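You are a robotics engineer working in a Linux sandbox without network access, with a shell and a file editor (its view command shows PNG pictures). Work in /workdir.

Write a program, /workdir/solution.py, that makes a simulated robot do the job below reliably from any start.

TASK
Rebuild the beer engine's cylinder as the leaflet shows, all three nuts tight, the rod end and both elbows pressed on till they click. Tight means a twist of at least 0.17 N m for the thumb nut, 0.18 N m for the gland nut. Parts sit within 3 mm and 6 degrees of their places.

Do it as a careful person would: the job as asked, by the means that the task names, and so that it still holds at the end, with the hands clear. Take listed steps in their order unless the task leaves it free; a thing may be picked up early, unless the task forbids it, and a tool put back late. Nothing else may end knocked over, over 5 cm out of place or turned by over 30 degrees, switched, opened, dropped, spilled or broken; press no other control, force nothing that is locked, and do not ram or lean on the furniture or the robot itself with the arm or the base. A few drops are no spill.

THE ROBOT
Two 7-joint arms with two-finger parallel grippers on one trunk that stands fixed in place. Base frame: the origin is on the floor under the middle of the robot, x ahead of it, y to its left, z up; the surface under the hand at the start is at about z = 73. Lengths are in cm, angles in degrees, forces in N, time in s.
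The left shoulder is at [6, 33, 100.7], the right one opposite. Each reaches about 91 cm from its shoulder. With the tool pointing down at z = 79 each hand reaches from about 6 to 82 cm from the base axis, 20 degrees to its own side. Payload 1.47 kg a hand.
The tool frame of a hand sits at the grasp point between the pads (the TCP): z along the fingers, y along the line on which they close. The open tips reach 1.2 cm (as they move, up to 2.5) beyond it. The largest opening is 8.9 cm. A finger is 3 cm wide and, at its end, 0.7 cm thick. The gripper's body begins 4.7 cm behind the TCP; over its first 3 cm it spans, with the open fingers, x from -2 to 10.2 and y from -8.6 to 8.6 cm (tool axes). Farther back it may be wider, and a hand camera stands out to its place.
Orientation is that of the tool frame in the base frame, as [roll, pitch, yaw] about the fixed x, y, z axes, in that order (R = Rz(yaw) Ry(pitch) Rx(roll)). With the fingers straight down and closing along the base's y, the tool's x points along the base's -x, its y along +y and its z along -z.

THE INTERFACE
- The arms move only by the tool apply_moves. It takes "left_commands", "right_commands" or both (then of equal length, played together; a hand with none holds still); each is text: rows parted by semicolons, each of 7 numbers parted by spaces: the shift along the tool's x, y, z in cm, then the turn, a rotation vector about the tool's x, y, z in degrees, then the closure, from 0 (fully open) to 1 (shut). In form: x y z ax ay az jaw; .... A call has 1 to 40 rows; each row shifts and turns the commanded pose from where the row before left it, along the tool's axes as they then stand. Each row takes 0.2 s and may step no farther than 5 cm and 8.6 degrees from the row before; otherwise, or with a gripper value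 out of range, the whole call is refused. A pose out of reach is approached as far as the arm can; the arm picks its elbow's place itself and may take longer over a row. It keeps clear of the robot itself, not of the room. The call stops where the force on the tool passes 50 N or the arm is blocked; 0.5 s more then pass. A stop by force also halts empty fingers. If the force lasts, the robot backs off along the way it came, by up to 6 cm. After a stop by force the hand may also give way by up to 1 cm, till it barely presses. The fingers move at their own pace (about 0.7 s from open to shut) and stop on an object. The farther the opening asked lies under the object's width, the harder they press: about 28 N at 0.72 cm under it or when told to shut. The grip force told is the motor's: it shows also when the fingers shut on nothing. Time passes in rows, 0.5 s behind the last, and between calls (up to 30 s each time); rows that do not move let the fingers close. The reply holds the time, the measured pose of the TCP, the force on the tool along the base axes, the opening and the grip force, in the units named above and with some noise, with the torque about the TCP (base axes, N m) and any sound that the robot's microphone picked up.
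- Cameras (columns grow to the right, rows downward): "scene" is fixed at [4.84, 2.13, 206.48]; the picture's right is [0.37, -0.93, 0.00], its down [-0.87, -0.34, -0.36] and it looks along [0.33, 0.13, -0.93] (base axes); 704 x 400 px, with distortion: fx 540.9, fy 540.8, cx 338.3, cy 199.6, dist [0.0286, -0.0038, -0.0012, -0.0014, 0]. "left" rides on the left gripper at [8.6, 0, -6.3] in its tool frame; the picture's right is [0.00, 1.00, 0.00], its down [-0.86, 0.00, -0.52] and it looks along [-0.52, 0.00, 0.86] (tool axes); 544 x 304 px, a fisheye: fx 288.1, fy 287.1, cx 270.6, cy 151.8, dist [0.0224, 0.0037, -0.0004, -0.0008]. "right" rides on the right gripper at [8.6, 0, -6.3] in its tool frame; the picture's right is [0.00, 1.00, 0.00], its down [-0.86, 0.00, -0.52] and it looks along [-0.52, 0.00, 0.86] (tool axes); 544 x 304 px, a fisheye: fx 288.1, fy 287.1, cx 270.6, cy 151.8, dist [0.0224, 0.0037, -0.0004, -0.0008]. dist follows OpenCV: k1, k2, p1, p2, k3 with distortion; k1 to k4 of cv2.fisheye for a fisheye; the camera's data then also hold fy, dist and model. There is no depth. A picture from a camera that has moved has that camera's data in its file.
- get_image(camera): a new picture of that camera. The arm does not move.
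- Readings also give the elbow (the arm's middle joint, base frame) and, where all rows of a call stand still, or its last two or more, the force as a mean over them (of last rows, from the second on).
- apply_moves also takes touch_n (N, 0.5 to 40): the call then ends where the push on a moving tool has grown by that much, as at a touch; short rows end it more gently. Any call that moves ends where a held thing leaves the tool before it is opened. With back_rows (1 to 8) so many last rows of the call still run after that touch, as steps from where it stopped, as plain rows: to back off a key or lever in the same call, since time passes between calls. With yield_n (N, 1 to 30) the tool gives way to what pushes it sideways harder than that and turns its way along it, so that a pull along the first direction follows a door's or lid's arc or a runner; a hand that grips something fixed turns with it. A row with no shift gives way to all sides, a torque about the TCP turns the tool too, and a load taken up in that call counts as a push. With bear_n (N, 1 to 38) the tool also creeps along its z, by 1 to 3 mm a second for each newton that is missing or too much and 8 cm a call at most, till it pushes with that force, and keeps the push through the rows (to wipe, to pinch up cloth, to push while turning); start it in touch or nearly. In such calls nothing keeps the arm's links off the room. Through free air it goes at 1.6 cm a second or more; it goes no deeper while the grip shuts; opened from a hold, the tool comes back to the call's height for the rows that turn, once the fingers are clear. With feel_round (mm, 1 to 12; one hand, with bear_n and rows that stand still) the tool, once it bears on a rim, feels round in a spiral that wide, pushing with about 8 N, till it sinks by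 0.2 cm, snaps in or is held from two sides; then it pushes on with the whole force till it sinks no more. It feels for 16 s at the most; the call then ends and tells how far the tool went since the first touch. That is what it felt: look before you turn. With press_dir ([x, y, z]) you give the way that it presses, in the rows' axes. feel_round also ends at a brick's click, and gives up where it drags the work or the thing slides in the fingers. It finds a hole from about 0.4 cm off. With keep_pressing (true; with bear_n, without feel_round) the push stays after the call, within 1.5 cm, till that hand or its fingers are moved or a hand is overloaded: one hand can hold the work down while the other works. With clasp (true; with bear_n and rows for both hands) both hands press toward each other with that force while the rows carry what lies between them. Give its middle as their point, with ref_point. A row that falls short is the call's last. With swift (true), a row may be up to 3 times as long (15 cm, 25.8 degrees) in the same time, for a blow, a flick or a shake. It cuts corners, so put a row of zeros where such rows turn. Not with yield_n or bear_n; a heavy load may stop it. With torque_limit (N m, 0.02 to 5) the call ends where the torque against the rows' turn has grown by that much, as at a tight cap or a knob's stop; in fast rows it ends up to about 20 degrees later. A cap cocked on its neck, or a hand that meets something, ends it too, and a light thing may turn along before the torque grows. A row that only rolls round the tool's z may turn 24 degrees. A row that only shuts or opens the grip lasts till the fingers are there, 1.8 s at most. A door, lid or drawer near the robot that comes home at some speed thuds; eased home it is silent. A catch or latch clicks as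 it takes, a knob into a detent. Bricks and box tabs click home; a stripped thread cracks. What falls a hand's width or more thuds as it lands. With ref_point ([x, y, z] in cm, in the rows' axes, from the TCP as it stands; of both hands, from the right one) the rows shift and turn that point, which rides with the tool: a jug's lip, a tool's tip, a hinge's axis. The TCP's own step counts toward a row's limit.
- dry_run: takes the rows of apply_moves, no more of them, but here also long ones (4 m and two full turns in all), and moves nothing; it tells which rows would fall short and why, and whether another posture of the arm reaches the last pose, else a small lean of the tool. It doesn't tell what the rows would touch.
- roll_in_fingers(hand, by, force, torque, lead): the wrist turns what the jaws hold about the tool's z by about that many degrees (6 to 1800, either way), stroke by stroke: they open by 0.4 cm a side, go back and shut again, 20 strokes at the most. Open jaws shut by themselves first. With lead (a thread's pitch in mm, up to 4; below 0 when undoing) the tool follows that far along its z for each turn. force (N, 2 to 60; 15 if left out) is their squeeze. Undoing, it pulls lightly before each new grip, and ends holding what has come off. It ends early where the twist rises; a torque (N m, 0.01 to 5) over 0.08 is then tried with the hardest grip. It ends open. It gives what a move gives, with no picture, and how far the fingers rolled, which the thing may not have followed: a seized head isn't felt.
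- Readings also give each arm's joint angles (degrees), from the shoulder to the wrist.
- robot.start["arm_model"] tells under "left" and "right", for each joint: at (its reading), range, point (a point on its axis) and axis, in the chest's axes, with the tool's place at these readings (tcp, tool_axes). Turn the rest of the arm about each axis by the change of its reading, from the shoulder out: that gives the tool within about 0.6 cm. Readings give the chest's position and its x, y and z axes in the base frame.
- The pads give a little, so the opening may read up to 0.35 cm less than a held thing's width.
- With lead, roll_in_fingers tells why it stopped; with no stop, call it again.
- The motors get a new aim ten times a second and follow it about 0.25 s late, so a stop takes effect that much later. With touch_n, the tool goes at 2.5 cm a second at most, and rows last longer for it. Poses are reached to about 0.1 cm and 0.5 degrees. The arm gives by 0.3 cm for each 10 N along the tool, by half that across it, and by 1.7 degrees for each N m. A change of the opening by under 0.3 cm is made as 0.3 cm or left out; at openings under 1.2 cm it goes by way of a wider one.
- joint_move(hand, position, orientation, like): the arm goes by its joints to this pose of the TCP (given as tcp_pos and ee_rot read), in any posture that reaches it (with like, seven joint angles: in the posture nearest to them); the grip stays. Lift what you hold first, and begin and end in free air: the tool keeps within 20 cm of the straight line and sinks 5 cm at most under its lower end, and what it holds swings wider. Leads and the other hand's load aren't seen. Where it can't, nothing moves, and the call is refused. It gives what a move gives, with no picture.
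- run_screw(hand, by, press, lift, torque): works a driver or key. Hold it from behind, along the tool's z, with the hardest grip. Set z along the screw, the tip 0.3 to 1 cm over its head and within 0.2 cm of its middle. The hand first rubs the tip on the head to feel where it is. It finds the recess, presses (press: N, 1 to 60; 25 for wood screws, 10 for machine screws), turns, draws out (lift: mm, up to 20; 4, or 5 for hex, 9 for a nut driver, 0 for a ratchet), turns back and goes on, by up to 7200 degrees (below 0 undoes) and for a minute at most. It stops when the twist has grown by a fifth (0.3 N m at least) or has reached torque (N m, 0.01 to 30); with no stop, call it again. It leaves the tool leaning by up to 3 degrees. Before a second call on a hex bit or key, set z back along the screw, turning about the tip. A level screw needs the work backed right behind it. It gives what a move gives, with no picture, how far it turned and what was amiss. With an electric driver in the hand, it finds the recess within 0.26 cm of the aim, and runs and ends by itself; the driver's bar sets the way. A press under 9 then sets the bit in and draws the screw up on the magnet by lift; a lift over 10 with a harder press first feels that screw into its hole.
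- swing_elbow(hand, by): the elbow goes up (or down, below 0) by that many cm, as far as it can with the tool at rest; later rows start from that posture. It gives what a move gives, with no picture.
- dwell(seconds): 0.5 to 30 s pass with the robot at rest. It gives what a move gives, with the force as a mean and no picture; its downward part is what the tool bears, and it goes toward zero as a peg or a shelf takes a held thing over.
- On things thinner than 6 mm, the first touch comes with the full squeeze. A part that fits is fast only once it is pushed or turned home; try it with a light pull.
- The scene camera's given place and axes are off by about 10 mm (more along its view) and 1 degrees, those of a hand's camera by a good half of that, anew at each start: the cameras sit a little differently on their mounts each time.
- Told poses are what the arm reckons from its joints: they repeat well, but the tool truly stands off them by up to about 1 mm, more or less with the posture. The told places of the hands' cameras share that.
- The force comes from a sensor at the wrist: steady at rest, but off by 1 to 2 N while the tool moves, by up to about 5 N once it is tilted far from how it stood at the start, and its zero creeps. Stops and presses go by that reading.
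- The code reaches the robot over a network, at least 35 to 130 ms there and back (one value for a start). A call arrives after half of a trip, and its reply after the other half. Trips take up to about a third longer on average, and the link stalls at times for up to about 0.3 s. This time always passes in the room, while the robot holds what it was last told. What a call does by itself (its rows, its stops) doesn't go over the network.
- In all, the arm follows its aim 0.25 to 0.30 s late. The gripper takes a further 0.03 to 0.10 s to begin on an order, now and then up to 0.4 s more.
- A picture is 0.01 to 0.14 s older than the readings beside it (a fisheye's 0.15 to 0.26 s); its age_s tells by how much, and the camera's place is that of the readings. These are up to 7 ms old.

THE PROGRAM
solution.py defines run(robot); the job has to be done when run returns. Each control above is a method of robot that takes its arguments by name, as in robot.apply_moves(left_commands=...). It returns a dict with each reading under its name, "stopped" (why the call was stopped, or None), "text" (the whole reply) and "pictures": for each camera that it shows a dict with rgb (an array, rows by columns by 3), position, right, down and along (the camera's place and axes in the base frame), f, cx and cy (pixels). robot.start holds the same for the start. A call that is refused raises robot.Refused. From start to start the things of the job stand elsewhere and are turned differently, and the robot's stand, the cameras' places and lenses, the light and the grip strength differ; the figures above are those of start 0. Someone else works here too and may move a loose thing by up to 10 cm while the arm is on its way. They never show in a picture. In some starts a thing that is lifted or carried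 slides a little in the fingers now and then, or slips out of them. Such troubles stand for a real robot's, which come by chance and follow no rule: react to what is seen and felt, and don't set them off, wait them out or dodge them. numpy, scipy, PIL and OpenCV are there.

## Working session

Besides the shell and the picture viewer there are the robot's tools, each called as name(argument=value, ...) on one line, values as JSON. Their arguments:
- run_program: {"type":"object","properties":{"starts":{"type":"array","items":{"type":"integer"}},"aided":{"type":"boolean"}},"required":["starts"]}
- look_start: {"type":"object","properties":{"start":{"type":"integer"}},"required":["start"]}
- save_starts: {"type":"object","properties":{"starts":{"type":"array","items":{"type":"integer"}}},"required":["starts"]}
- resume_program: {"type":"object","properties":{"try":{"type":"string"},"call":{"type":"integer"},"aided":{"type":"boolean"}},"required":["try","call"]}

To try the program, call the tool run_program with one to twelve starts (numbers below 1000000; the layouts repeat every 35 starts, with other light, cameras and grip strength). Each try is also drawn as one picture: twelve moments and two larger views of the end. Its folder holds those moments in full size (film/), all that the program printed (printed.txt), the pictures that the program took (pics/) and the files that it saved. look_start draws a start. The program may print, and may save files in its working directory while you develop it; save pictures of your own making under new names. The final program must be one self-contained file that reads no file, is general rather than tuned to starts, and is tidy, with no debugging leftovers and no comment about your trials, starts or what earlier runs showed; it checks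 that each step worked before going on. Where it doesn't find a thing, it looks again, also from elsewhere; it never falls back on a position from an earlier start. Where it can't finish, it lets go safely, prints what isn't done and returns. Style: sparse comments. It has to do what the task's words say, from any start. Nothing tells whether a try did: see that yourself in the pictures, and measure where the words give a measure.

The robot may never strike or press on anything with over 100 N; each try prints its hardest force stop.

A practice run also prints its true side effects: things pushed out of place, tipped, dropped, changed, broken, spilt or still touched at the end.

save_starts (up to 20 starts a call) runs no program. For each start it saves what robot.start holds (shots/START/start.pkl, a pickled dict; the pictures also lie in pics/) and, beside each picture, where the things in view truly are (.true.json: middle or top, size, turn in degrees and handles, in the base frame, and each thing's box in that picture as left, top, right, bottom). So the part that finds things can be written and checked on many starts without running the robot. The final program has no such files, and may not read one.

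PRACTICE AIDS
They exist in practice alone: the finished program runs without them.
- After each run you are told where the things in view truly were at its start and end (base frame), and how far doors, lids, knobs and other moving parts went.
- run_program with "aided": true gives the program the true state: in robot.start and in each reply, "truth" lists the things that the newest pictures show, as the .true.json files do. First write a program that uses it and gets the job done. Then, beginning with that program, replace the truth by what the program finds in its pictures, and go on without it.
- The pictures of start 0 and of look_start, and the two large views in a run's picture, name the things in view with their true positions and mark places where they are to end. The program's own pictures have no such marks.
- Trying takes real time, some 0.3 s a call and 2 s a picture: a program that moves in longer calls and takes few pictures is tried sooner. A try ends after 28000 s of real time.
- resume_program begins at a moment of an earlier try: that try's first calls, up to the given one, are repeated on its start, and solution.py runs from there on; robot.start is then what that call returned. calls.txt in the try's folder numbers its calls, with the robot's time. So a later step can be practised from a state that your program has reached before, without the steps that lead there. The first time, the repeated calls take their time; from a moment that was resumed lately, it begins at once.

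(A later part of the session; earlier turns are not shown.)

```bash
cd /workdir; cat src/a_geom.py src/b_shot.py src/c_models.py
```

```text
"""Rebuilds the beer engine's cylinder. Lengths in cm, angles in degrees, base frame."""
import math
from itertools import product

import cv2
import numpy as np
from scipy.spatial.distance import cdist
from scipy.spatial.transform import Rotation

HANDS = ("left", "right")
UP = np.array([0.0, 0.0, 1.0])
DOWN = np.diag([-1.0, 1.0, -1.0])
WIDEST = 8.88
CAMERA = np.array([8.6, 0.0, -6.3])


class Trouble(Exception):
    """A step did not work."""


# ---------------------------------------------------------------- frames

def turn(v):
    return cv2.Rodrigues(np.radians(np.asarray(v, float)))[0]


def turn_of(R):
    return Rotation.from_matrix(R).as_rotvec(degrees=True)


def frame(p=(0, 0, 0), R=None):
    T = np.eye(4)
    T[:3, 3] = p
    if R is not None:
        T[:3, :3] = R
    return T


def shift(x=0.0, y=0.0, z=0.0):
    return frame((x, y, z))


def spin(x=0.0, y=0.0, z=0.0):
    return frame(R=turn((x, y, z)))


def above(T, by):
    return shift(z=by) @ T


def inv(T):
    return frame(-T[:3, :3].T @ T[:3, 3], T[:3, :3].T)


def carry(T, P):
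    return np.asarray(P, float) @ T[:3, :3].T + T[:3, 3]


def carry_all(poses, p):
    return poses[:, :3, :3] @ np.asarray(p, float) + poses[:, :3, 3]


def nudged(T, d):
    """T shifted by d[:3] and turned about its own origin by d[3:6], both in the outer axes."""
    return frame(T[:3, 3] + d[:3], turn(d[3:6]) @ T[:3, :3])


def unit(v):
    v = np.asarray(v, float)
    return v / (np.linalg.norm(v, axis=-1, keepdims=True) + 1e-12)


def norm(v):
    return float(np.linalg.norm(v))


def wrap(a):
    return (a + 180.0) % 360.0 - 180.0


def heading(v):
    return math.degrees(math.atan2(v[1], v[0]))


def between(a, b):
    return math.degrees(math.acos(np.clip(unit(a) @ unit(b), -1, 1)))


def swing(a, b):
    """The shortest turn that takes direction a to direction b."""
    axis = np.cross(a, b)
    if norm(axis) < 1e-9:
        axis = np.cross(a, (0.3, 0.5, 0.8))
    return turn(unit(axis) * between(a, b))


def apart(A, B):
    return norm(A[:2, 3] - B[:2, 3])


# ---------------------------------------------------------------- solids

class Lathe:
    """A solid of revolution about its z; outline and bore are lists of (z, radius)."""

    def __init__(self, outline, bore=None, at=None, rims=None):
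        self.outline = np.array(outline, float)
        self.bore = None if bore is None else np.array(bore, float)
        self.at = np.eye(4) if at is None else at
        self.back = inv(self.at)
        mouths = [] if bore is None else [bore[0], bore[-1]]
        self.rims = list(outline) + mouths if rims is None else rims

    def depth(self, P):
        """Roughly the distance of the points from the solid; below zero inside it."""
        x, y, z = np.moveaxis(carry(self.back, P), -1, 0)
        r = np.hypot(x, y)
        side = r - np.interp(z, *self.outline.T)
        if self.bore is not None:
            side = np.maximum(side, np.interp(z, *self.bore.T) - r)
        ends = np.maximum(self.outline[0, 0] - z, z - self.outline[-1, 0])
        return np.where((side > 0) & (ends > 0), np.hypot(side, ends), np.maximum(side, ends))

    def edges(self, eye, step):
        ex, ey, ez = carry(self.back, eye)
        P, T = [], []
        for z, r in self.rims:
            a = np.linspace(0, 2 * np.pi, max(16, int(6.3 * r / step)), endpoint=False)
            c, s = np.cos(a), np.sin(a)
            P.append(np.stack([r * c, r * s, z + 0 * a], 1))
            T.append(np.stack([-s, c, 0 * a], 1))
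        for (z0, r0), (z1, r1) in zip(self.outline, self.outline[1:]):
            if z1 - z0 < 0.05:
                continue
            k = (r0 + (r1 - r0) / (z1 - z0) * (ez - z0)) / (math.hypot(ex, ey) + 1e-9)
            if abs(k) >= 1:
                continue
            n = max(1, int((z1 - z0) / step))
            t = (np.arange(n)[:, None] + 0.5) / n
            for a in math.atan2(ey, ex) + math.acos(k) * np.array([1, -1]):
                p0 = np.array([r0 * math.cos(a), r0 * math.sin(a), z0])
                p1 = np.array([r1 * math.cos(a), r1 * math.sin(a), z1])
                P.append(p0 + t * (p1 - p0))
                T.append(np.tile(unit(p1 - p0), (n, 1)))
        if not P:
            return np.zeros((0, 3)), np.zeros((0, 3))
        return carry(self.at, np.vstack(P)), np.vstack(T) @ self.at[:3, :3].T


class Box:
    def __init__(self, low, high):
        self.low, self.high = np.array(low, float), np.array(high, float)

    def depth(self, P):
        d = np.maximum(self.low - P, P - self.high)
        return np.linalg.norm(np.maximum(d, 0), axis=-1) + np.minimum(d.max(-1), 0)

    def edges(self, eye, step):
        P, T = [], []
        for i in range(3):
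            j, k = (i + 1) % 3, (i + 2) % 3
            n = max(1, int((self.high[i] - self.low[i]) / step))
            for a in (self.low[j], self.high[j]):
                for b in (self.low[k], self.high[k]):
                    p = np.empty((n, 3))
                    p[:, i] = self.low[i] + (np.arange(n) + 0.5) / n * (self.high[i] - self.low[i])
                    p[:, j], p[:, k] = a, b
                    P.append(p)
                    T.append(np.tile(np.eye(3)[i], (n, 1)))
        return np.vstack(P), np.vstack(T)


class Mouth:
    """The round edge of a hole in a face whose normal is z."""

    def __init__(self, x, y, z, r):
        self.ring = Lathe([(z, r), (z, r)], at=shift(x, y), rims=[(z, r)])

    def depth(self, P):
        return np.full(P.shape[:-1], 1e3)

    def edges(self, eye, step):
        return self.ring.edges(eye, step / 2)


class Wire:
    """A straight edge by itself."""

    def __init__(self, a, b):
        self.a, self.b = np.array(a, float), np.array(b, float)

    def edges(self, eye, step):
        n = max(1, int(norm(self.b - self.a) / step))
        return self.a + (np.arange(n)[:, None] + 0.5) / n * (self.b - self.a), np.tile(unit(self.b - self.a), (n, 1))


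def depth_in(solids, P):
    return np.min([s.depth(P) for s in solids], axis=0)


RAY_STEPS = np.cumsum(np.linspace(0.06, 0.6, 26))


def hidden(solids, P, eye, far=0.0):
    """Which points the solids hide from the eye; beyond the first few cm, up to far, roughly."""
    steps = np.r_[RAY_STEPS, np.arange(RAY_STEPS[-1] + 0.7, far, 0.9)]
    depth = depth_in(solids, P[:, None] + unit(eye - P)[:, None] * steps[:, None])
    return (depth < np.where(steps > RAY_STEPS[-1], 0.25, -0.015)).any(1)


def screened(screens, P, eye):
    """Which points lie behind one of the screens, pairs of solids and pose."""
    behind = np.zeros(len(P), bool)
    for solids, pose in screens if len(P) else ():
        back = inv(pose)
        behind |= hidden(solids, carry(back, P), carry(back, eye), min(norm(eye - P.mean(0)), 28))
    return behind


# ---------------------------------------------------------------- pictures

class Shot:
    """A picture, with the told place of its camera and of the tool that carries it."""

    def __init__(self, picture, mount, tool=None, opening=WIDEST):
        self.rgb = np.ascontiguousarray(picture["rgb"])
        self.smooth = cv2.GaussianBlur(self.rgb.astype(np.float32), (0, 0), 0.6)
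        axes = np.stack([picture[k] for k in ("right", "down", "along")], 1)
        u, _, v = np.linalg.svd(axes)
        self.told = frame(picture["position"], u @ v)
        self.mount, self.tool, self.opening = mount, tool, opening
        self.focal = np.array([picture["f"], picture.get("fy", picture["f"])])
        self.centre = np.array([picture["cx"], picture["cy"]])
        self.dist = np.array(picture.get("dist", [0] * 5), float)
        self.fisheye = picture.get("model") == "fisheye"
        self.size = np.array(self.rgb.shape[1::-1])
        self.blind = np.zeros(self.rgb.shape[:2], np.uint8)
        if tool is not None:
            self.mask_fingers()

    def place(self, mount=None):
        m = self.mount if mount is None else mount
        return self.told @ frame(m[:3], turn(m[3:]))

    def lens(self, Q):
        x, y, z = np.moveaxis(Q, -1, 0)
        k = self.dist
        if self.fisheye:
            r = np.hypot(x, y) + 1e-12
            t = np.arctan2(r, z)
            s = t * (1 + t * t * (k[0] + t * t * (k[1] + t * t * (k[2] + t * t * k[3])))) / r
            s = np.where(t < 1.45, s, 9 / r)
            return self.centre + self.focal * np.stack([x * s, y * s], -1)
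        z = np.maximum(z, 0.8 * np.hypot(x, y) + 1e-9)
        x, y = x / z, y / z
        q = x * x + y * y
        s = 1 + q * (k[0] + q * (k[1] + q * k[4]))
        return self.centre + self.focal * np.stack([x * s + 2 * k[2] * x * y + k[3] * (q + 2 * x * x),
                                                    y * s + k[2] * (q + 2 * y * y) + 2 * k[3] * x * y], -1)

    def pixel(self, P):
        return self.lens(carry(inv(self.place()), P))

    def ray(self, uv):
        uv = np.asarray(uv, float)
        K = np.array([[self.focal[0], 0, self.centre[0]], [0, self.focal[1], self.centre[1]], [0, 0, 1]])
        undo = cv2.fisheye.undistortPoints if self.fisheye else cv2.undistortPoints
        n = undo(uv.reshape(-1, 1, 2), K, self.dist).reshape(-1, 2)
        return unit(np.c_[n, np.ones(len(n))] @ self.place()[:3, :3].T).reshape(uv.shape[:-1] + (3,))

    def at_height(self, uv, z):
        eye, d = self.place()[:3, 3], self.ray(uv)
        return eye + d * (z - eye[2]) / np.minimum(d[..., 2:], -1e-3)

    def mask_fingers(self):
        self.blind[:] = 0
        for corners in finger_hulls(self.opening):
            t = np.linspace(0, 1, 5)[:, None, None, None]
            dense = (corners[:, None] * t + corners[None] * (1 - t)).reshape(-1, 3)
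            uv = self.pixel(carry(self.tool, dense))
            cv2.fillConvexPoly(self.blind, cv2.convexHull(np.round(uv).astype(np.int32)), 1)
        grow = 5 if self.mount.any() else 45
        self.blind = cv2.dilate(self.blind, np.ones((grow, grow), np.uint8))

    def mask_sheet(self, pose, low, high):
        """Leaves out what an upright rectangle (in the yz plane of pose) covers."""
        Y, Z = np.meshgrid(np.linspace(low[0], high[0], 16), np.linspace(low[1], high[1], 12))
        uv = self.pixel(carry(pose, np.stack([0 * Y, Y, Z], -1)))
        for quad in np.stack([uv[:-1, :-1], uv[1:, :-1], uv[1:, 1:], uv[:-1, 1:]], 2).reshape(-1, 4, 2):
            if np.ptp(quad, axis=0).max() < 200:
                cv2.fillConvexPoly(self.blind, np.round(quad).astype(np.int32), 1)

    def sees(self, uv, border=2):
        inside = ((uv >= border) & (uv <= self.size - 1 - border)).all(-1)
        u, v = np.moveaxis(np.clip(np.round(uv), 0, self.size - 1).astype(int), -1, 0)
        return inside & (self.blind[v, u] == 0)


def sample(image, uv):
    flat = uv.reshape(len(uv), -1, 2).astype(np.float32)
    out = cv2.remap(image, flat[..., 0], flat[..., 1], cv2.INTER_LINEAR, borderMode=cv2.BORDER_REPLICATE)
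    return out.reshape(uv.shape[:-1] + image.shape[2:])


def tip_reach(opening):
    """How far the finger tips stand beyond the TCP."""
    return math.sqrt(5.5 ** 2 - (opening / 2 - 0.9) ** 2) - 2.99


def finger_hulls(opening):
    tip, half = tip_reach(opening), opening / 2
    pad = [(x, half + y, tip - z) for x in (-1.6, 1.6) for y, z in ((0, 0), (0.75, 0), (0, 4.0), (1.35, 4.0))]
    link = [(x, half + y, tip - z) for x in (-1.6, 1.6) for y, z in ((0.2, 3.6), (1.8, 3.6), (-1, 7), (3.6, 6.5))]
    return [np.array(h) * (1, side, 1) for h in (pad, link) for side in (-1, 1)]


# ---------------------------------------------------------------- fitting models to edges

class Sight:
    """A body in a shot. relative(x) gives the body's pose in the camera's axes for parameters x."""

    def __init__(self, shot, solids, relative, screens=(), clear=False, masked=True):
        self.shot, self.image, self.solids, self.relative = shot, shot.smooth, solids, relative
        self.screens, self.clear, self.masked = screens, clear, masked

    def outline(self, x):
        shot, T = self.shot, self.relative(x)
        eye = inv(T)[:3, 3]
        step = max(0.08, 3.0 * norm(eye) / shot.focal[0])
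        parts = [s.edges(eye, step) for s in self.solids]
        P, tangent = np.vstack([p for p, _ in parts]), np.vstack([t for _, t in parts])
        uv = shot.lens(carry(T, P))
        keep = shot.sees(uv, 3) if self.masked else ((uv > 3) & (uv < shot.size - 4)).all(1)
        P, tangent, uv = P[keep], tangent[keep], uv[keep]
        keep = np.ones(len(P), bool)
        if len(P) and not self.clear:
            keep &= ~hidden(self.solids, P, eye)
        keep[keep] = ~screened(self.screens, carry(shot.place() @ T, P[keep]), shot.place()[:3, 3])
        self.P, tangent, self.uv = P[keep], tangent[keep], uv[keep]
        self.along = unit(shot.lens(carry(T, self.P + 0.01 * tangent)) - self.uv)
        self.normal = self.along[:, ::-1] * (1, -1)

    def profiles(self, reach):
        """The strength of the colour step at half-pixel offsets across each outline point."""
        offsets = np.arange(-reach - 1, reach + 1.01, 0.5)
        line = self.uv[:, None] + offsets[:, None] * self.normal[:, None]
        colour = sum(sample(self.image, line + k * self.along[:, None]) for k in (-1, 0, 1)) / 3
        step = np.linalg.norm(colour[:, 2:] - colour[:, :-2], axis=2)
        return offsets[1:-1], step, step / (colour[:, 1:-1].mean(2) + 40)

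    def match(self, x, reach):
        self.outline(x)
        if not len(self.P):
            self.target, self.weight = self.uv, np.zeros(0)
            return
        offsets, step, contrast = self.profiles(reach)
        a, b, c = step[:, :-2], step[:, 1:-1], step[:, 2:]
        offsets, contrast = offsets[1:-1], contrast[:, 1:-1]
        merit = ((b >= a) & (b > c)) * np.sqrt(contrast) * np.exp(-0.6 * (offsets / reach) ** 2)
        i, j = np.arange(len(b)), merit.argmax(1)
        a, b, c = a[i, j], b[i, j], c[i, j]
        offset = offsets[j] + 0.25 * np.clip((c - a) / (2 * b - a - c + 1e-6), -1, 1)
        self.target = self.uv + offset[:, None] * self.normal
        self.weight = (merit[i, j] > 0) * np.clip((contrast[i, j] - 0.025) / 0.08, 0, 1)

    def misses(self, x):
        return ((self.shot.lens(carry(self.relative(x), self.P)) - self.target) * self.normal).sum(1)


class Fit:
    """Gauss-Newton on the edges of several sights, with a Gaussian prior of the given spread."""

    def __init__(self, sights, start, spread, reaches=(5, 4, 3, 2, 2, 1.5), centre=None, matched=False):
        x, spread = np.array(start, float), np.array(spread, float)
        centre = x.copy() if centre is None else np.array(centre, float)
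        free = np.flatnonzero(spread > 0)
        stiff = 1 / spread[free] ** 2
        for reach in reaches:
            for s in () if matched else sights:
                s.match(x, reach)
            weight = np.concatenate([s.weight for s in sights])
            miss = np.concatenate([s.misses(x) for s in sights])
            J = np.stack([np.concatenate([s.misses(x + 1e-3 * np.eye(len(x))[k]) for s in sights]) - miss
                          for k in free], 1) * 1e3
            d = np.zeros(len(free))
            for scale in (0.6, 0.4, 0.3, 0.3):
                w = 0.5 * weight / (1 + ((miss + J @ d) / (scale * reach)) ** 2) ** 2
                H = (J.T * w) @ J + np.diag(stiff)
                d = -np.linalg.solve(H, (J.T * w) @ miss + stiff * (x - centre)[free])
            x[free] += d
        self.x, self.count = x, len(miss)
        self.error = np.zeros(len(x))
        self.error[free] = np.sqrt(np.diag(np.linalg.inv(H)))
        self.shares = [float(np.mean(s.weight * (abs(s.misses(x)) < 0.9))) if len(s.weight) else 0.0 for s in sights]
        self.share = float(np.mean(weight * (abs(miss + J @ d) < 0.9))) if len(miss) else 0.0


# ---------------------------------------------------------------- the things of the job
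# The bottom end's frame lies on the bench under the cylinder's axis, with the IN tab toward -x.

BENCH = 73.0
PLATE_TOP, SEAT, TIE_TOP, TIE_APART = 0.6, 3.05, 17.65, 5.0
INLET_X, OUTLET_X = -5.82, -4.6
BARREL_TALL, TOP_THICK, BOSS_TOP, PISTON_TALL = 11.75, 1.3, 4.3, 21.0
STEM, BLOCK_TOP, BLOCK_X = 1.07, 2.2, -19.97


def tube(tall, outer, inner):
    return [Lathe([(0, outer), (tall, outer)], [(0, inner), (tall, inner)])]


def elbow(stem):
    return [Lathe([(0, stem - 0.1), (0.15, stem), (STEM, stem), (STEM + 0.01, 0.89), (3.12, 0.89), (3.29, 0.72)],
                  rims=[(0, stem - 0.1), (STEM + 0.01, 0.89), (3.29, 0.72)]),
            Lathe([(0.8, 0.47), (1.95, 0.47), (2.38, 0.36)], at=shift(z=2.5) @ spin(y=-90), rims=[(2.38, 0.36)])]


BALL = [(2.9 + 0.73 * math.sin(t), 0.73 * math.cos(t)) for t in (-0.9, -0.45, 0, 0.45, 0.9, 1.35)]
BOTTOM_END = [Box((-8.65, -7.9, 0), (6.3, 7.9, 0.55)), Box((-3.75, -6.27, 0.55), (3.75, 6.27, SEAT)),
              Box((-7.4, -1.6, 0.55), (-3.75, 1.6, SEAT)), Mouth(INLET_X, 0, SEAT, 0.66), Mouth(0, 0, SEAT, 0.52),
              *[Lathe([(SEAT, 0.28), (TIE_TOP, 0.28)], at=shift(y=y)) for y in (-TIE_APART, TIE_APART)]]
BLOCK = [Box((-2.25, -8, 0), (2.25, 8, BLOCK_TOP)), Mouth(0, 0, BLOCK_TOP, 0.65),
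         Mouth(0, 6, BLOCK_TOP, 0.5), Mouth(0, -6, BLOCK_TOP, 0.5)]
TOWER = [Lathe([(3.2, 2.9), (15.1, 2.9)]), Box((-3.1, -6.3, 15.1), (3.1, 6.3, 18.3)), Box((-7, -1.5, 15.1), (-3.1, 1.5, 18.7)),
         Lathe([(18.3, 1.7), (20.4, 1.7), (20.41, 0.5), (24.2, 0.5)])]
LEAFLET = [Box((0, -21.15, 0), (0.05, 21.15, 30))]
LEAFLET_LEAN = 28.4
SHAPES = {
    "barrel seal": tube(0.62, 2.94, 2.48),
    "inlet valve": [Lathe([(0, 0.42), (1.35, 0.42), (1.36, 0.95), (1.55, 1.15), (1.65, 1.12), (1.66, 0.71),
                           (2.75, 0.71), (2.86, 0.6)], rims=[(0, 0.42), (1.55, 1.15), (2.8, 0.68)])],
    "barrel": [Lathe([(0, 2.42), (0.6, 2.42), (0.61, 2.69), (11.08, 2.69), (11.09, 2.42), (BARREL_TALL, 2.42)],
                     [(0, 2.17), (BARREL_TALL, 2.17)],
                     rims=[(0, 2.42), (11.08, 2.69), (BARREL_TALL, 2.42), (BARREL_TALL, 2.17)])],
    "piston": [Lathe([(0, 2.02), (2.65, 2.02), (2.66, 0.5), (20.82, 0.5), (PISTON_TALL, 0.33)])],
    "piston flap": tube(0.8, 1.69, 0.57),
    "top end": [Box((-3.1, -6.3, 0), (3.1, 6.3, TOP_THICK)), Box((-6, -1.5, 0), (-3.1, 1.5, TOP_THICK)),
                Mouth(OUTLET_X, 0, TOP_THICK, 0.5), Mouth(0, TIE_APART, TOP_THICK, 0.35),
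                Mouth(0, -TIE_APART, TOP_THICK, 0.35), Mouth(0, 0, BOSS_TOP, 0.97),
                Lathe([(TOP_THICK, 1.28), (BOSS_TOP, 1.28)])],
    "thumb nut": [Lathe([(0, 0.87), (0.4, 0.87), (0.41, 1.23), (1.63, 1.23), (1.78, 1.12)], [(0, 0.32), (1.78, 0.32)],
                        rims=[(0, 0.87), (0.41, 1.23), (1.72, 1.17), (1.78, 0.32)])],
    "rod seal": tube(1.0, 0.88, 0.58),
    "gland nut": [Lathe([(0, 1.68), (1.85, 1.68), (1.98, 1.6)], [(0, 1.3), (1.5, 1.3), (1.51, 0.57), (1.98, 0.57)],
                        rims=[(0, 1.68), (1.92, 1.64), (1.98, 0.57)])],
    "rod end": [Lathe([(0, 0.94), (1.55, 0.94), (1.9, 0.44)] + BALL, [(0, 0.58), (1.2, 0.55), (1.21, -1)],
                      rims=[(0, 0.94), (1.55, 0.94), (0, 0.6)])],
    "inlet elbow": elbow(0.6),
    "outlet elbow": elbow(0.44),
}


def skin(solids, gap=0.6):
    """Balls (x, y, z, radius) that stand for the solids in checks of clearance."""
    balls = []
    for s in solids:
        if isinstance(s, Box):
            ticks = [np.linspace(a, b, max(2, round((b - a) / gap / 1.3) + 1)) for a, b in zip(s.low, s.high)]
            P = np.stack(np.meshgrid(*ticks), -1).reshape(-1, 3)
            P = P[((P == s.low) | (P == s.high)).any(1)]
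            balls.append(np.c_[P, np.zeros(len(P))])
        elif isinstance(s, Lathe):
            z0, z1 = s.outline[[0, -1], 0]
            heights = np.r_[np.linspace(z0, z1, int((z1 - z0) / gap) + 2), s.outline[1:-1, 0]]
            for z in np.unique(heights.round(2)):
                r = np.interp(z, *s.outline.T)
                if r < 0.52 and z0 + r < z < z1 - r:
                    P = np.array([[0, 0, z, r]])
                else:
                    a = np.linspace(0, 2 * np.pi, max(6, int(6.3 * r / gap)), endpoint=False)
                    P = np.stack([r * np.cos(a), r * np.sin(a), z + 0 * a, 0 * a], 1)
                balls.append(np.c_[carry(s.at, P[:, :3]), P[:, 3]])
    return np.vstack(balls)


class Thing:
    def __init__(self, name, solids=None, pose=None, gap=0.6):
        self.name, self.pose = name, pose
        self.solids = SHAPES[name] if solids is None else solids
        self.skin = skin(self.solids, gap)
        self.middle = (self.skin[:, :3].min(0) + self.skin[:, :3].max(0)) / 2
        spots = np.random.default_rng(0).uniform(self.skin[:, :3].min(0), self.skin[:, :3].max(0), (6000, 3))
        self.core = spots[depth_in(self.solids, spots) < -0.1][:80]
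        self.round = name not in ("top end", "inlet elbow", "outlet elbow")
        self.loose = solids is None

    def balls(self, pose=None):
        return np.c_[carry(self.pose if pose is None else pose, self.skin[:, :3]), self.skin[:, 3]]

    def variants(self, pose, step=15):
        """The poses that look the same as this one; of a lying part only the one with its x upward."""
        if not self.round:
            return [pose]
        if abs(pose[2, 2]) < 0.6:
            return [pose @ spin(z=heading(pose[2]))]
        return [pose @ spin(z=yaw) for yaw in range(0, 360, step)]

    @property
    def centre(self):
        return carry(self.pose, self.middle)


# ---------------------------------------------------------------- the hand's own shape

FINGER_EDGES = [Wire(np.multiply(a, (1, side, 1)), np.multiply(b, (1, side, 1))) for side in (1, -1) for a, b in (
    ((-1.457, 4.44, -0.58), (-1.457, 4.44, 0.82)), ((-1.1, 4.44, 1.08), (1.0, 4.44, 1.08)),
    ((1.345, 4.72, 1.219), (1.345, 5.06, 1.219)), ((1.45, 5.222, 0.12), (1.45, 5.222, 1.02)))]


def slab(P, low, high):
    d = np.maximum(np.array(low) - P, P - np.array(high))
    return np.linalg.norm(np.maximum(d, 0), axis=-1) + np.minimum(d.max(-1), 0)


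def rod_depth(P, a, b, radius):
    ab = b - a
    t = np.clip(((P - a) * ab).sum(-1, keepdims=True) / (ab * ab).sum(-1, keepdims=True), 0, 1)
    return np.linalg.norm(P - a - t * ab, axis=-1) - radius


def finger_depth(P, opening):
    P = np.stack([P[..., 0], abs(P[..., 1]), P[..., 2]], -1)
    tip, half = tip_reach(opening), opening / 2
    return np.minimum(slab(P, (-1.6, half, tip - 1.4), (1.6, half + 0.7, tip)),
                      slab(P, (-1.6, half, tip - 4), (1.6, half + 1.3, tip - 1.2)))


def body_depth(P, opening):
    """Distance of points in the tool's axes from all of the hand behind the finger pads."""
    x, y, z = P[..., 0], abs(P[..., 1]), P[..., 2]
    P = np.stack([x, y, z], -1)
    tip, half = tip_reach(opening), opening / 2
    knuckle = 5.2 + 0.385 * opening
    links = np.maximum(slab(P, (-1.5, min(half + 0.2, 1.4), -8.5), (1.5, knuckle, tip - 3.8)),
                       0.62 * (y - half - 1.8) + 0.78 * (z - tip + 3.8))
    thick = np.interp(z, (-15, -4.7), (3.75, 2.3))
    body = slab(np.stack([abs(x) - thick, y, z], -1), (-9, -9, -15.5), (0, 5.1, -4.6))
    wrist = np.maximum(np.hypot(x, y) - np.interp(z, (-19, -15), (4.6, 4.0)), np.maximum(z + 15, -29 - z))
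    camera = rod_depth(P, np.array([8.7, 0, -7.3]), np.array([9.3, 0, -8.2]), 1.9)
    bracket = rod_depth(P, np.array([3.0, 0, -12.2]), np.array([9, 0, -8.5]), 0.8)
    return np.min([links, body, wrist, camera, bracket, slab(P, (-5.7, -1, -11.7), (0, 1.7, -8))], axis=0)


def hand_corners(opening):
    """Balls at the hand's outermost places, behind the finger pads."""
    balls = [(8.7, 0, -7.3, 1.9), (9.3, 0, -8.2, 1.9), (0, 0, -19, 4.6), (0, 0, -24.7, 4.8)]
    for y in (-1, 1):
        balls += [(-2.3, 5.1 * y, -4.6, 0), (2.3, 5.1 * y, -4.6, 0), (-5.7, 1.7 * y, -8, 0),
                  (0, (4.4 + 0.385 * opening) * y, -5, 0.9)]
    return np.array(balls)
```

```bash
cd /workdir; cat src/d_arm.py src/e_hand.py
```

```text
# ---------------------------------------------------------------- arms

def lean_and_yaw(T):
    """A tool's orientation as a lean away from straight down (rotation vector) after a yaw."""
    lean = swing(-UP, T[:3, 2])
    return turn_of(lean), heading(lean.T @ T[:3, 1]) - 90


def tool_pose(p, yaw, lean=(0, 0, 0)):
    return frame(p, turn(lean) @ turn((0, 0, yaw)) @ DOWN)


def glide(A, B, laps=0, step=4.0, degrees=8.0):
    """Poses from A (left out) to B; laps adds whole turns of yaw to the short way round."""
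    (lean_a, yaw_a), (lean_b, yaw_b) = lean_and_yaw(A), lean_and_yaw(B)
    sweep = wrap(yaw_b - yaw_a) + 360 * laps
    arc = math.hypot(sweep, norm(lean_b - lean_a)) + 0.3 * min(abs(sweep), norm(lean_b - lean_a))
    n = max(1, math.ceil(norm(B[:3, 3] - A[:3, 3]) / step), math.ceil(arc / degrees))
    return [tool_pose(A[:3, 3] + t * (B[:3, 3] - A[:3, 3]), yaw_a + t * sweep, lean_a + t * (lean_b - lean_a))
            for t in np.arange(1, n + 1) / n]


class Chain:
    """Kinematics of one arm, for many postures at once."""

    def __init__(self, model, chest):
        self.zero = np.array(model["at"], float)
        self.range = np.array(model["range"], float)
        self.points = carry(chest, model["point"])
        self.axes = unit(np.array(model["axis"], float) @ chest[:3, :3].T)
        u, _, v = np.linalg.svd(np.array(model["tool_axes"], float).T)
        self.tool = chest @ frame(model["tcp"], u @ v)
        self.cross = np.array([np.cross(np.eye(3), a) for a in self.axes])
        self.shoulder = self.points[0]

    def forward(self, q):
        a = np.radians(q - self.zero)[..., None, None]
        turns = np.eye(3) + np.sin(a) * self.cross + (1 - np.cos(a)) * (self.cross @ self.cross)
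        R, t = np.tile(np.eye(3), (len(q), 1, 1)), np.zeros((len(q), 3))
        points, axes = [], []
        for i in range(7):
            points.append(R @ self.points[i] + t)
            axes.append(R @ self.axes[i])
            R = R @ turns[:, i]
            t = points[-1] - R @ self.points[i]
        T = np.tile(np.eye(4), (len(q), 1, 1))
        T[:, :3, :3], T[:, :3, 3] = R @ self.tool[:3, :3], R @ self.tool[:3, 3] + t
        return T, np.stack(points, 1), np.stack(axes, 1)

    def solve(self, goals, rounds=30):
        """Elbow-up postures for the goals, and how far they fall short. The last joint is not limited."""
        goals = np.array(goals).reshape(-1, 4, 4)
        wrist = goals[:, :3, 3] - 24.7 * goals[:, :3, 2] - self.shoulder
        q = np.tile([0.0, 10.0, 0.0, 100.0, 0.0, 70.0, 0.0], (len(goals), 1))
        sense = self.axes[0][2]
        straight = self.forward(q[:1])[0][0, :3, 3] - self.shoulder
        q[:, 0] = sense * wrap(np.degrees(np.arctan2(wrist[:, 1], wrist[:, 0])) - heading(straight))
        moving = [0, 1, 3, 4, 5]
        for _ in range(rounds):
            T, points, axes = self.forward(q)
            z = T[:, :3, 2]
            miss = np.c_[(goals[:, :3, 3] - T[:, :3, 3]) / 25, goals[:, :3, 2] - z]
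            J = np.concatenate([np.cross(axes, T[:, None, :3, 3] - points) / 25, np.cross(axes, z[:, None])], 2)
            J = J[:, moving]
            d = np.degrees(np.linalg.solve(J @ J.transpose(0, 2, 1) + 2e-3 * np.eye(5), J @ miss[..., None]))[..., 0]
            q[:, moving] += d / np.maximum(1, abs(d).max(1, keepdims=True) / 20)
            q = np.clip(q, np.maximum(self.range[:, 0], [-170, -110, 0, 22, -120, -80, 0]), self.range[:, 1])
            if abs(d).max() < 0.05:
                break
        T, _, axes = self.forward(q)
        x, want = T[:, :3, 0], goals[:, :3, 0]
        q[:, 6] = np.degrees(np.arctan2((np.cross(x, want) * axes[:, 6]).sum(1), (x * want).sum(1)))
        short = np.linalg.norm(goals[:, :3, 3] - T[:, :3, 3], axis=1)
        return q, short + 25 * np.linalg.norm(goals[:, :3, 2] - T[:, :3, 2], axis=1)

    def ease(self, q, short):
        """At least 1 where postures are well inside what the arm can do, below 0 where they are not."""
        room = np.minimum(q - self.range[:, 0], self.range[:, 1] - q)
        return np.min([1 - short / 0.15 + 9 * (short < 0.05), (q[:, 3] - 30) / 14, (q[:, 5] - 6) / 14,
                       (room[:, 6] - 8) / 20, (room[:, [0, 1, 3, 5]].min(1) - 10) / 15,
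                       (115 - abs(q[:, 4])) / 20], axis=0)


class Hand:
    """One arm with its gripper and camera."""

    def __init__(self, cell, name, model, chest):
        self.cell, self.name = cell, name
        self.side = 1 if name == "left" else -1
        self.chain = Chain(model, chest)
        self.asked = WIDEST
        self.mount = np.zeros(6)
        self.base = None
        self.held, self.way, self.grip, self.clasp = None, None, None, 0.0
        self.idle_force, self.idle_twist = np.zeros(3), 0.0
        self.missed = []
        self.aim = self.pose

    def reading(self, what):
        return np.array(self.cell.reply[f"{self.name}_{what}"], float)

    @property
    def pose(self):
        return frame(self.reading("tcp_pos"),
                     Rotation.from_euler("xyz", self.reading("ee_rot"), degrees=True).as_matrix())

    @property
    def opening(self):
        return float(self.reading("opening"))

    @property
    def force(self):
        return self.reading("mean force" if f"{self.name}_mean force" in self.cell.reply else "wrist_force")

    @property
    def push(self):
        return self.force - self.idle_force

    @property
    def other(self):
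        return next(h for h in self.cell.hands if h is not self)

    def shoot(self):
        picture = self.cell.call("get_image", camera=self.name)["pictures"][self.name]
        return Shot(picture, self.mount, self.pose, self.opening)

    # ---- moving

    def row(self, D=np.eye(4), opening=None):
        opening = self.asked if opening is None else opening
        return [*D[:3, 3], *turn_of(D[:3, :3]), float(np.clip(1 - opening / WIDEST, 0, 1))]

    def play(self, rows, **how):
        """Plays rows and keeps an estimate of the commanded pose, which is steadier than the readings."""
        for i in range(0, len(rows), 40):
            text = "; ".join(" ".join(f"{v:.4f}" for v in row) for row in rows[i:i + 40])
            reply = self.cell.call("apply_moves", **{f"{self.name}_commands": text}, **how)
            for row in rows[i:i + 40]:
                self.aim = self.aim @ frame(row[:3], turn(row[3:6]))
            ended = reply["stopped"] or "out of reach" in reply["text"]
            miss = inv(self.aim) @ self.pose
            share = 1 if ended or "bear_n" in how or norm(miss[:3, 3]) > 0.25 else 0.35
            self.aim = self.aim @ frame(share * miss[:3, 3], turn(share * turn_of(miss[:3, :3])))
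            if ended:
                break
        return reply

    def rows(self, poses, start, opening=None):
        """Rows through the poses. The robot rounds shifts to 0.01 cm, so the rest is carried along."""
        rows = []
        for T in poses:
            D = inv(start) @ T
            D[:3, 3] = D[:3, 3].round(2)
            rows.append(self.row(D, opening))
            start = start @ D
        return rows

    def follow(self, poses, still=0, **how):
        return self.play(self.rows(poses, self.aim) + [self.row()] * still, **how)

    def go(self, goal, step=2.0, still=1, **how):
        return self.follow(glide(self.aim, goal, step=step), still, **how)

    def slide(self, by, step=0.5, still=0, **how):
        """Shifts the commanded pose along a straight line given in the base frame."""
        return self.go(frame(by) @ self.aim, step, still, **how)

    def jaws(self, opening):
        self.asked = float(np.clip(opening, 0, WIDEST))
        return self.play([self.row()])

    def off(self, goal):
        D = inv(self.pose) @ goal
        return norm(D[:3, 3]), norm(turn_of(D[:3, :3]))

    def settle(self, goal, within=0.06):
        for _ in range(3):
            self.go(goal)
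            shifted, turned = self.off(goal)
            if shifted < within and turned < 0.6:
                break

    def tare(self):
        self.play([self.row()] * 3)
        self.idle_force, self.idle_twist = self.force, self.reading("moment")[2]

    def relax(self):
        """Takes back the strain of a push."""
        for _ in range(8):
            if norm(self.push) < 3:
                break
            self.slide(self.push * (0.012, 0.012, 0.022), 1.0, still=2)

    def holds(self):
        return self.opening > self.clasp - 0.3 and self.reading("grasp_force") > 1

    def check_hold(self):
        if self.held and not self.holds():
            raise Trouble(f"the {self.held.name} has left the fingers")

    # ---- planning

    def clearance(self, poses, opening, balls, postures=None, load=None, fingers=True):
        """For each pose, how far hand, arm and load (balls in the tool's axes) keep from the balls and the floor."""
        poses = np.array(poses).reshape(-1, 4, 4)
        corners = hand_corners(opening)
        room = ((poses[:, 2, :3] @ corners[:, :3].T + poses[:, 2, 3:]) - corners[:, 3]).min(1) - self.cell.floor
        for i, T in enumerate(poses):
            P = carry(inv(T), balls[:, :3])
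            near = (np.hypot(P[:, 0], P[:, 1]) < 14 + balls[:, 3]) & (abs(P[:, 2] + 13) < 19 + balls[:, 3])
            if near.any():
                d = body_depth(P[near], opening)
                if fingers:
                    d = np.minimum(d, finger_depth(P[near], opening))
                room[i] = min(room[i], (d - balls[near, 3]).min())
            if load is not None:
                near = ((P > load[:, :3].min(0) - 3) & (P < load[:, :3].max(0) + 3)).all(1)
                if near.any():
                    d = cdist(P[near], load[:, :3]) - balls[near, 3:] - load[:, 3]
                    room[i] = min(room[i], d.min() - 0.15)
        tall = balls[(balls[:, 2] > BENCH + 8) & ((np.arange(len(balls)) % 2 == 0) | (balls[:, 3] > 1))]
        if postures is not None:
            _, points, axes = self.chain.forward(postures)
            for a, b, radius in self.links(poses, points, axes):
                room = np.minimum(room, np.minimum(a[:, 2], b[:, 2]) - radius - BENCH)
                if len(tall):
                    d = rod_depth(tall[None, :, :3], a[:, None], b[:, None], radius) - tall[:, 3]
                    room = np.minimum(room, d.min(1))
        return np.minimum(room, 3.0)

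    @staticmethod
    def links(poses, points, axes):
        wrist, elbow = points[:, 5], points[:, 3]
        return [(carry_all(poses, (0, 0, -24.7)), wrist, 4.8),
                (wrist - 3 * axes[:, 5], wrist + 3 * axes[:, 5], 5.5),
                (wrist, wrist + 0.3 * (elbow - wrist), 7.0),
                (wrist + 0.3 * (elbow - wrist), elbow, 8.5)]

    def column(self):
        """Balls round this arm's shoulder and what carries it."""
        return np.array([(*(self.chain.shoulder + z * UP), 11.0) for z in (4, -3, -10, -17, -24)])

    def bulk(self):
        """Balls round this hand and arm, for the other hand to keep clear of."""
        T, points, axes = self.chain.forward(self.reading("joint angles")[None])
        balls = [(*carry(T[0], p), 7.5) for p in ((0, 0, -3), (5, 0, -8), (0, 0, -12), (0, 0, -20))]
        for a, b, radius in self.links(T, points, axes) + [(points[:, 0], points[:, 3], 9.0)]:
            balls += [(*(a[0] + t * (b[0] - a[0])), radius) for t in (0, 0.33, 0.67, 1)]
        return np.vstack([balls, self.column()])

    def obstacles(self, skip=()):
        return np.vstack([self.cell.balls(list(skip) + [self.held]), self.other.bulk()])

    def load(self):
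        if self.held is None:
            return None
        balls = self.held.balls(self.grip)
        return balls[::1 + len(balls) // 250]

    def passable(self, path, balls, margin):
        poses = [self.aim] + path
        q, short = self.chain.solve(poses)
        roll = np.unwrap(q[:, 6], period=360)
        now = self.reading("joint angles")[6]
        roll += 360 * round((now - roll[0]) / 360)
        roll += (now - roll[0]) * np.linspace(1, 0, len(roll))
        if (abs(roll) > max(168, abs(now) + 1)).any() or (short[1:] > max(0.25, short[0])).any():
            return False
        if (abs(np.diff(q[:, 4])) > 45).any():
            return False
        dense = [T for A, B in zip(poses, poses[1:]) for T in glide(A, B, step=2.1)]
        tips = np.array([T[2, 3] + T[2, 2] * tip_reach(self.opening) - 1.6 * abs(T[2, 0]) for T in dense])
        load = self.load()
        if load is not None:
            tips = np.minimum(tips, [carry(T, load[:, :3])[:, 2].min() for T in dense])
        if (tips - self.cell.floor < min(margin, tips[0] - self.cell.floor, tips[-1] - self.cell.floor) - 0.1).any():
            return False
        if self.clearance(poses[1:], self.opening, balls[:0], q[1:]).min() < margin:
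            return False
        for part in (slice(2, None, 4), slice(None)):
            if len(dense[part]) and self.clearance(dense[part], self.opening, balls, load=load).min() < margin:
                return False
        tall = balls[balls[:, 2] > BENCH + 8]
        return self.clearance(poses[1:], self.opening, tall, q[1:]).min() >= margin

    def routes(self, goal):
        """Chains of way points to the goal, the plainest first."""
        start = self.aim
        low = min(start[2, 3], goal[2, 3])
        headroom = self.cell.headroom() if self.held is None and apart(start, goal) > 8 else 0

        def raised(T, z, pull=0.0):
            p = T[:3, 3].copy()
            p[2] = max(p[2], z)
            p[:2] += pull * unit(self.chain.shoulder[:2] - p[:2])
            return frame(p, T[:3, :3])

        if self.held and goal[2, 3] > start[2, 3] + 6:
            for lift, gap, aside in product((0, 3), (8, 11, 15), (0, 50, -50)):
                beside = frame(goal[:3, 3] + gap * turn((0, 0, aside)) @ unit((start - goal)[:3, 3] * (1, 1, 0)), goal[:3, :3])
                if gap < apart(start, goal):
                    yield [above(start, lift), above(beside, start[2, 3] + lift - goal[2, 3]), beside]
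        if low > headroom:
            yield []
        levels = np.r_[low + 1.5, low + 3, BENCH + np.array([9, 14, 20, 26, 32, 38, 44, 50])]
        heights = np.sort(levels[levels > max(low, headroom)])
        for z in heights:
            yield [raised(start, z), raised(goal, z)]
        for pull in (8, 16, -8):
            for z in heights[:-1]:
                yield [raised(start, z), raised(goal, z, pull), raised(goal, z)]
                yield [raised(start, z), raised(start, z, pull), raised(goal, z, pull), raised(goal, z)]
                yield [raised(start, z - 6), raised(start, z, pull), raised(goal, z, pull), raised(goal, z - 6)]
        chance = np.random.default_rng(0)
        for _ in range(150):
            ways = []
            for T in (start, goal):
                z = T[2, 3] + chance.uniform(0, 14)
                lean, yaw = lean_and_yaw(T)
                p = raised(T, z + chance.uniform(0, 14), chance.uniform(-6, 18))[:3, 3]
                p[:2] += chance.normal(0, 6, 2)
                ways.append([raised(T, z), tool_pose(p, yaw + chance.normal(0, 20), lean * chance.uniform(0, 1.1))])
            yield ways[0] + ways[1][::-1]

    def plan(self, goal, skip=(), margin=1.6):
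        balls = self.obstacles(skip)
        ends = [self.pose, goal]
        tight = self.clearance(ends, self.opening, balls, self.chain.solve(ends)[0], self.load())
        margin = min(margin, tight.min() - 0.08)
        for ways in self.routes(goal):
            stops = [self.aim] + ways + [goal]
            widest = int(np.argmax([apart(A, B) for A, B in zip(stops, stops[1:])]))
            for laps in (0, 1, -1):
                path = [T for i, (A, B) in enumerate(zip(stops, stops[1:]))
                        if not np.allclose(A, B) or i == widest for T in glide(A, B, laps * (i == widest))]
                if self.passable(path, balls, margin):
                    return path
        return None

    def travel(self, goal, skip=()):
        """Goes to the goal along a way that keeps clear of everything known."""
        for _ in range(3):
            path = self.plan(goal, skip)
            if path is None:
                break
            reply = self.follow(path, still=2)
            shifted, turned = self.off(goal)
            if reply["stopped"]:
                raise Trouble(f"the {self.name} hand was stopped on its way: {reply['stopped']}")
            if shifted < 0.6 and turned < 2:
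                return
        self.missed.append(goal)
        raise Trouble(f"the {self.name} hand finds no way to {goal[:3, 3].round()}")

    def park(self):
        p = np.r_[self.chain.shoulder[:2] + (24, 10 * self.side), BENCH + 37]
        if norm(self.pose[:3, 3] - p) > 3:
            self.travel(tool_pose(p, 110 * self.side))
        if self.held is None and self.opening < 1:
            self.jaws(3)

    def viewpoints(self, target, ranges, yaws, pitches, aim=0.0):
        """Poses that show the target, aim degrees from the picture's middle toward the fingers; with their room."""
        ray = turn((0, -31.1 - aim, 0)) @ UP
        keys = [(d, yaw, pitch) for d in ranges for yaw in yaws for pitch in pitches]
        poses = []
        for d, yaw, pitch in keys:
            R = (tool_pose((0, 0, 0), yaw) @ spin(y=pitch))[:3, :3]
            poses.append(frame(target - R @ (CAMERA + d * ray), R))
        q, short = self.chain.solve(poses)
        ease = self.chain.ease(q, short)
        good = np.flatnonzero(ease > 0.3)
        if not len(good):
            return []
        room = self.clearance([poses[i] for i in good], self.opening, self.obstacles(), q[good], self.load())
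        return [(keys[i], poses[i], min(ease[i], 1)) for i, r in zip(good, room) if r > 1.8
                and poses[i][2, 3] - 3.2 > self.cell.floor + 1]
```

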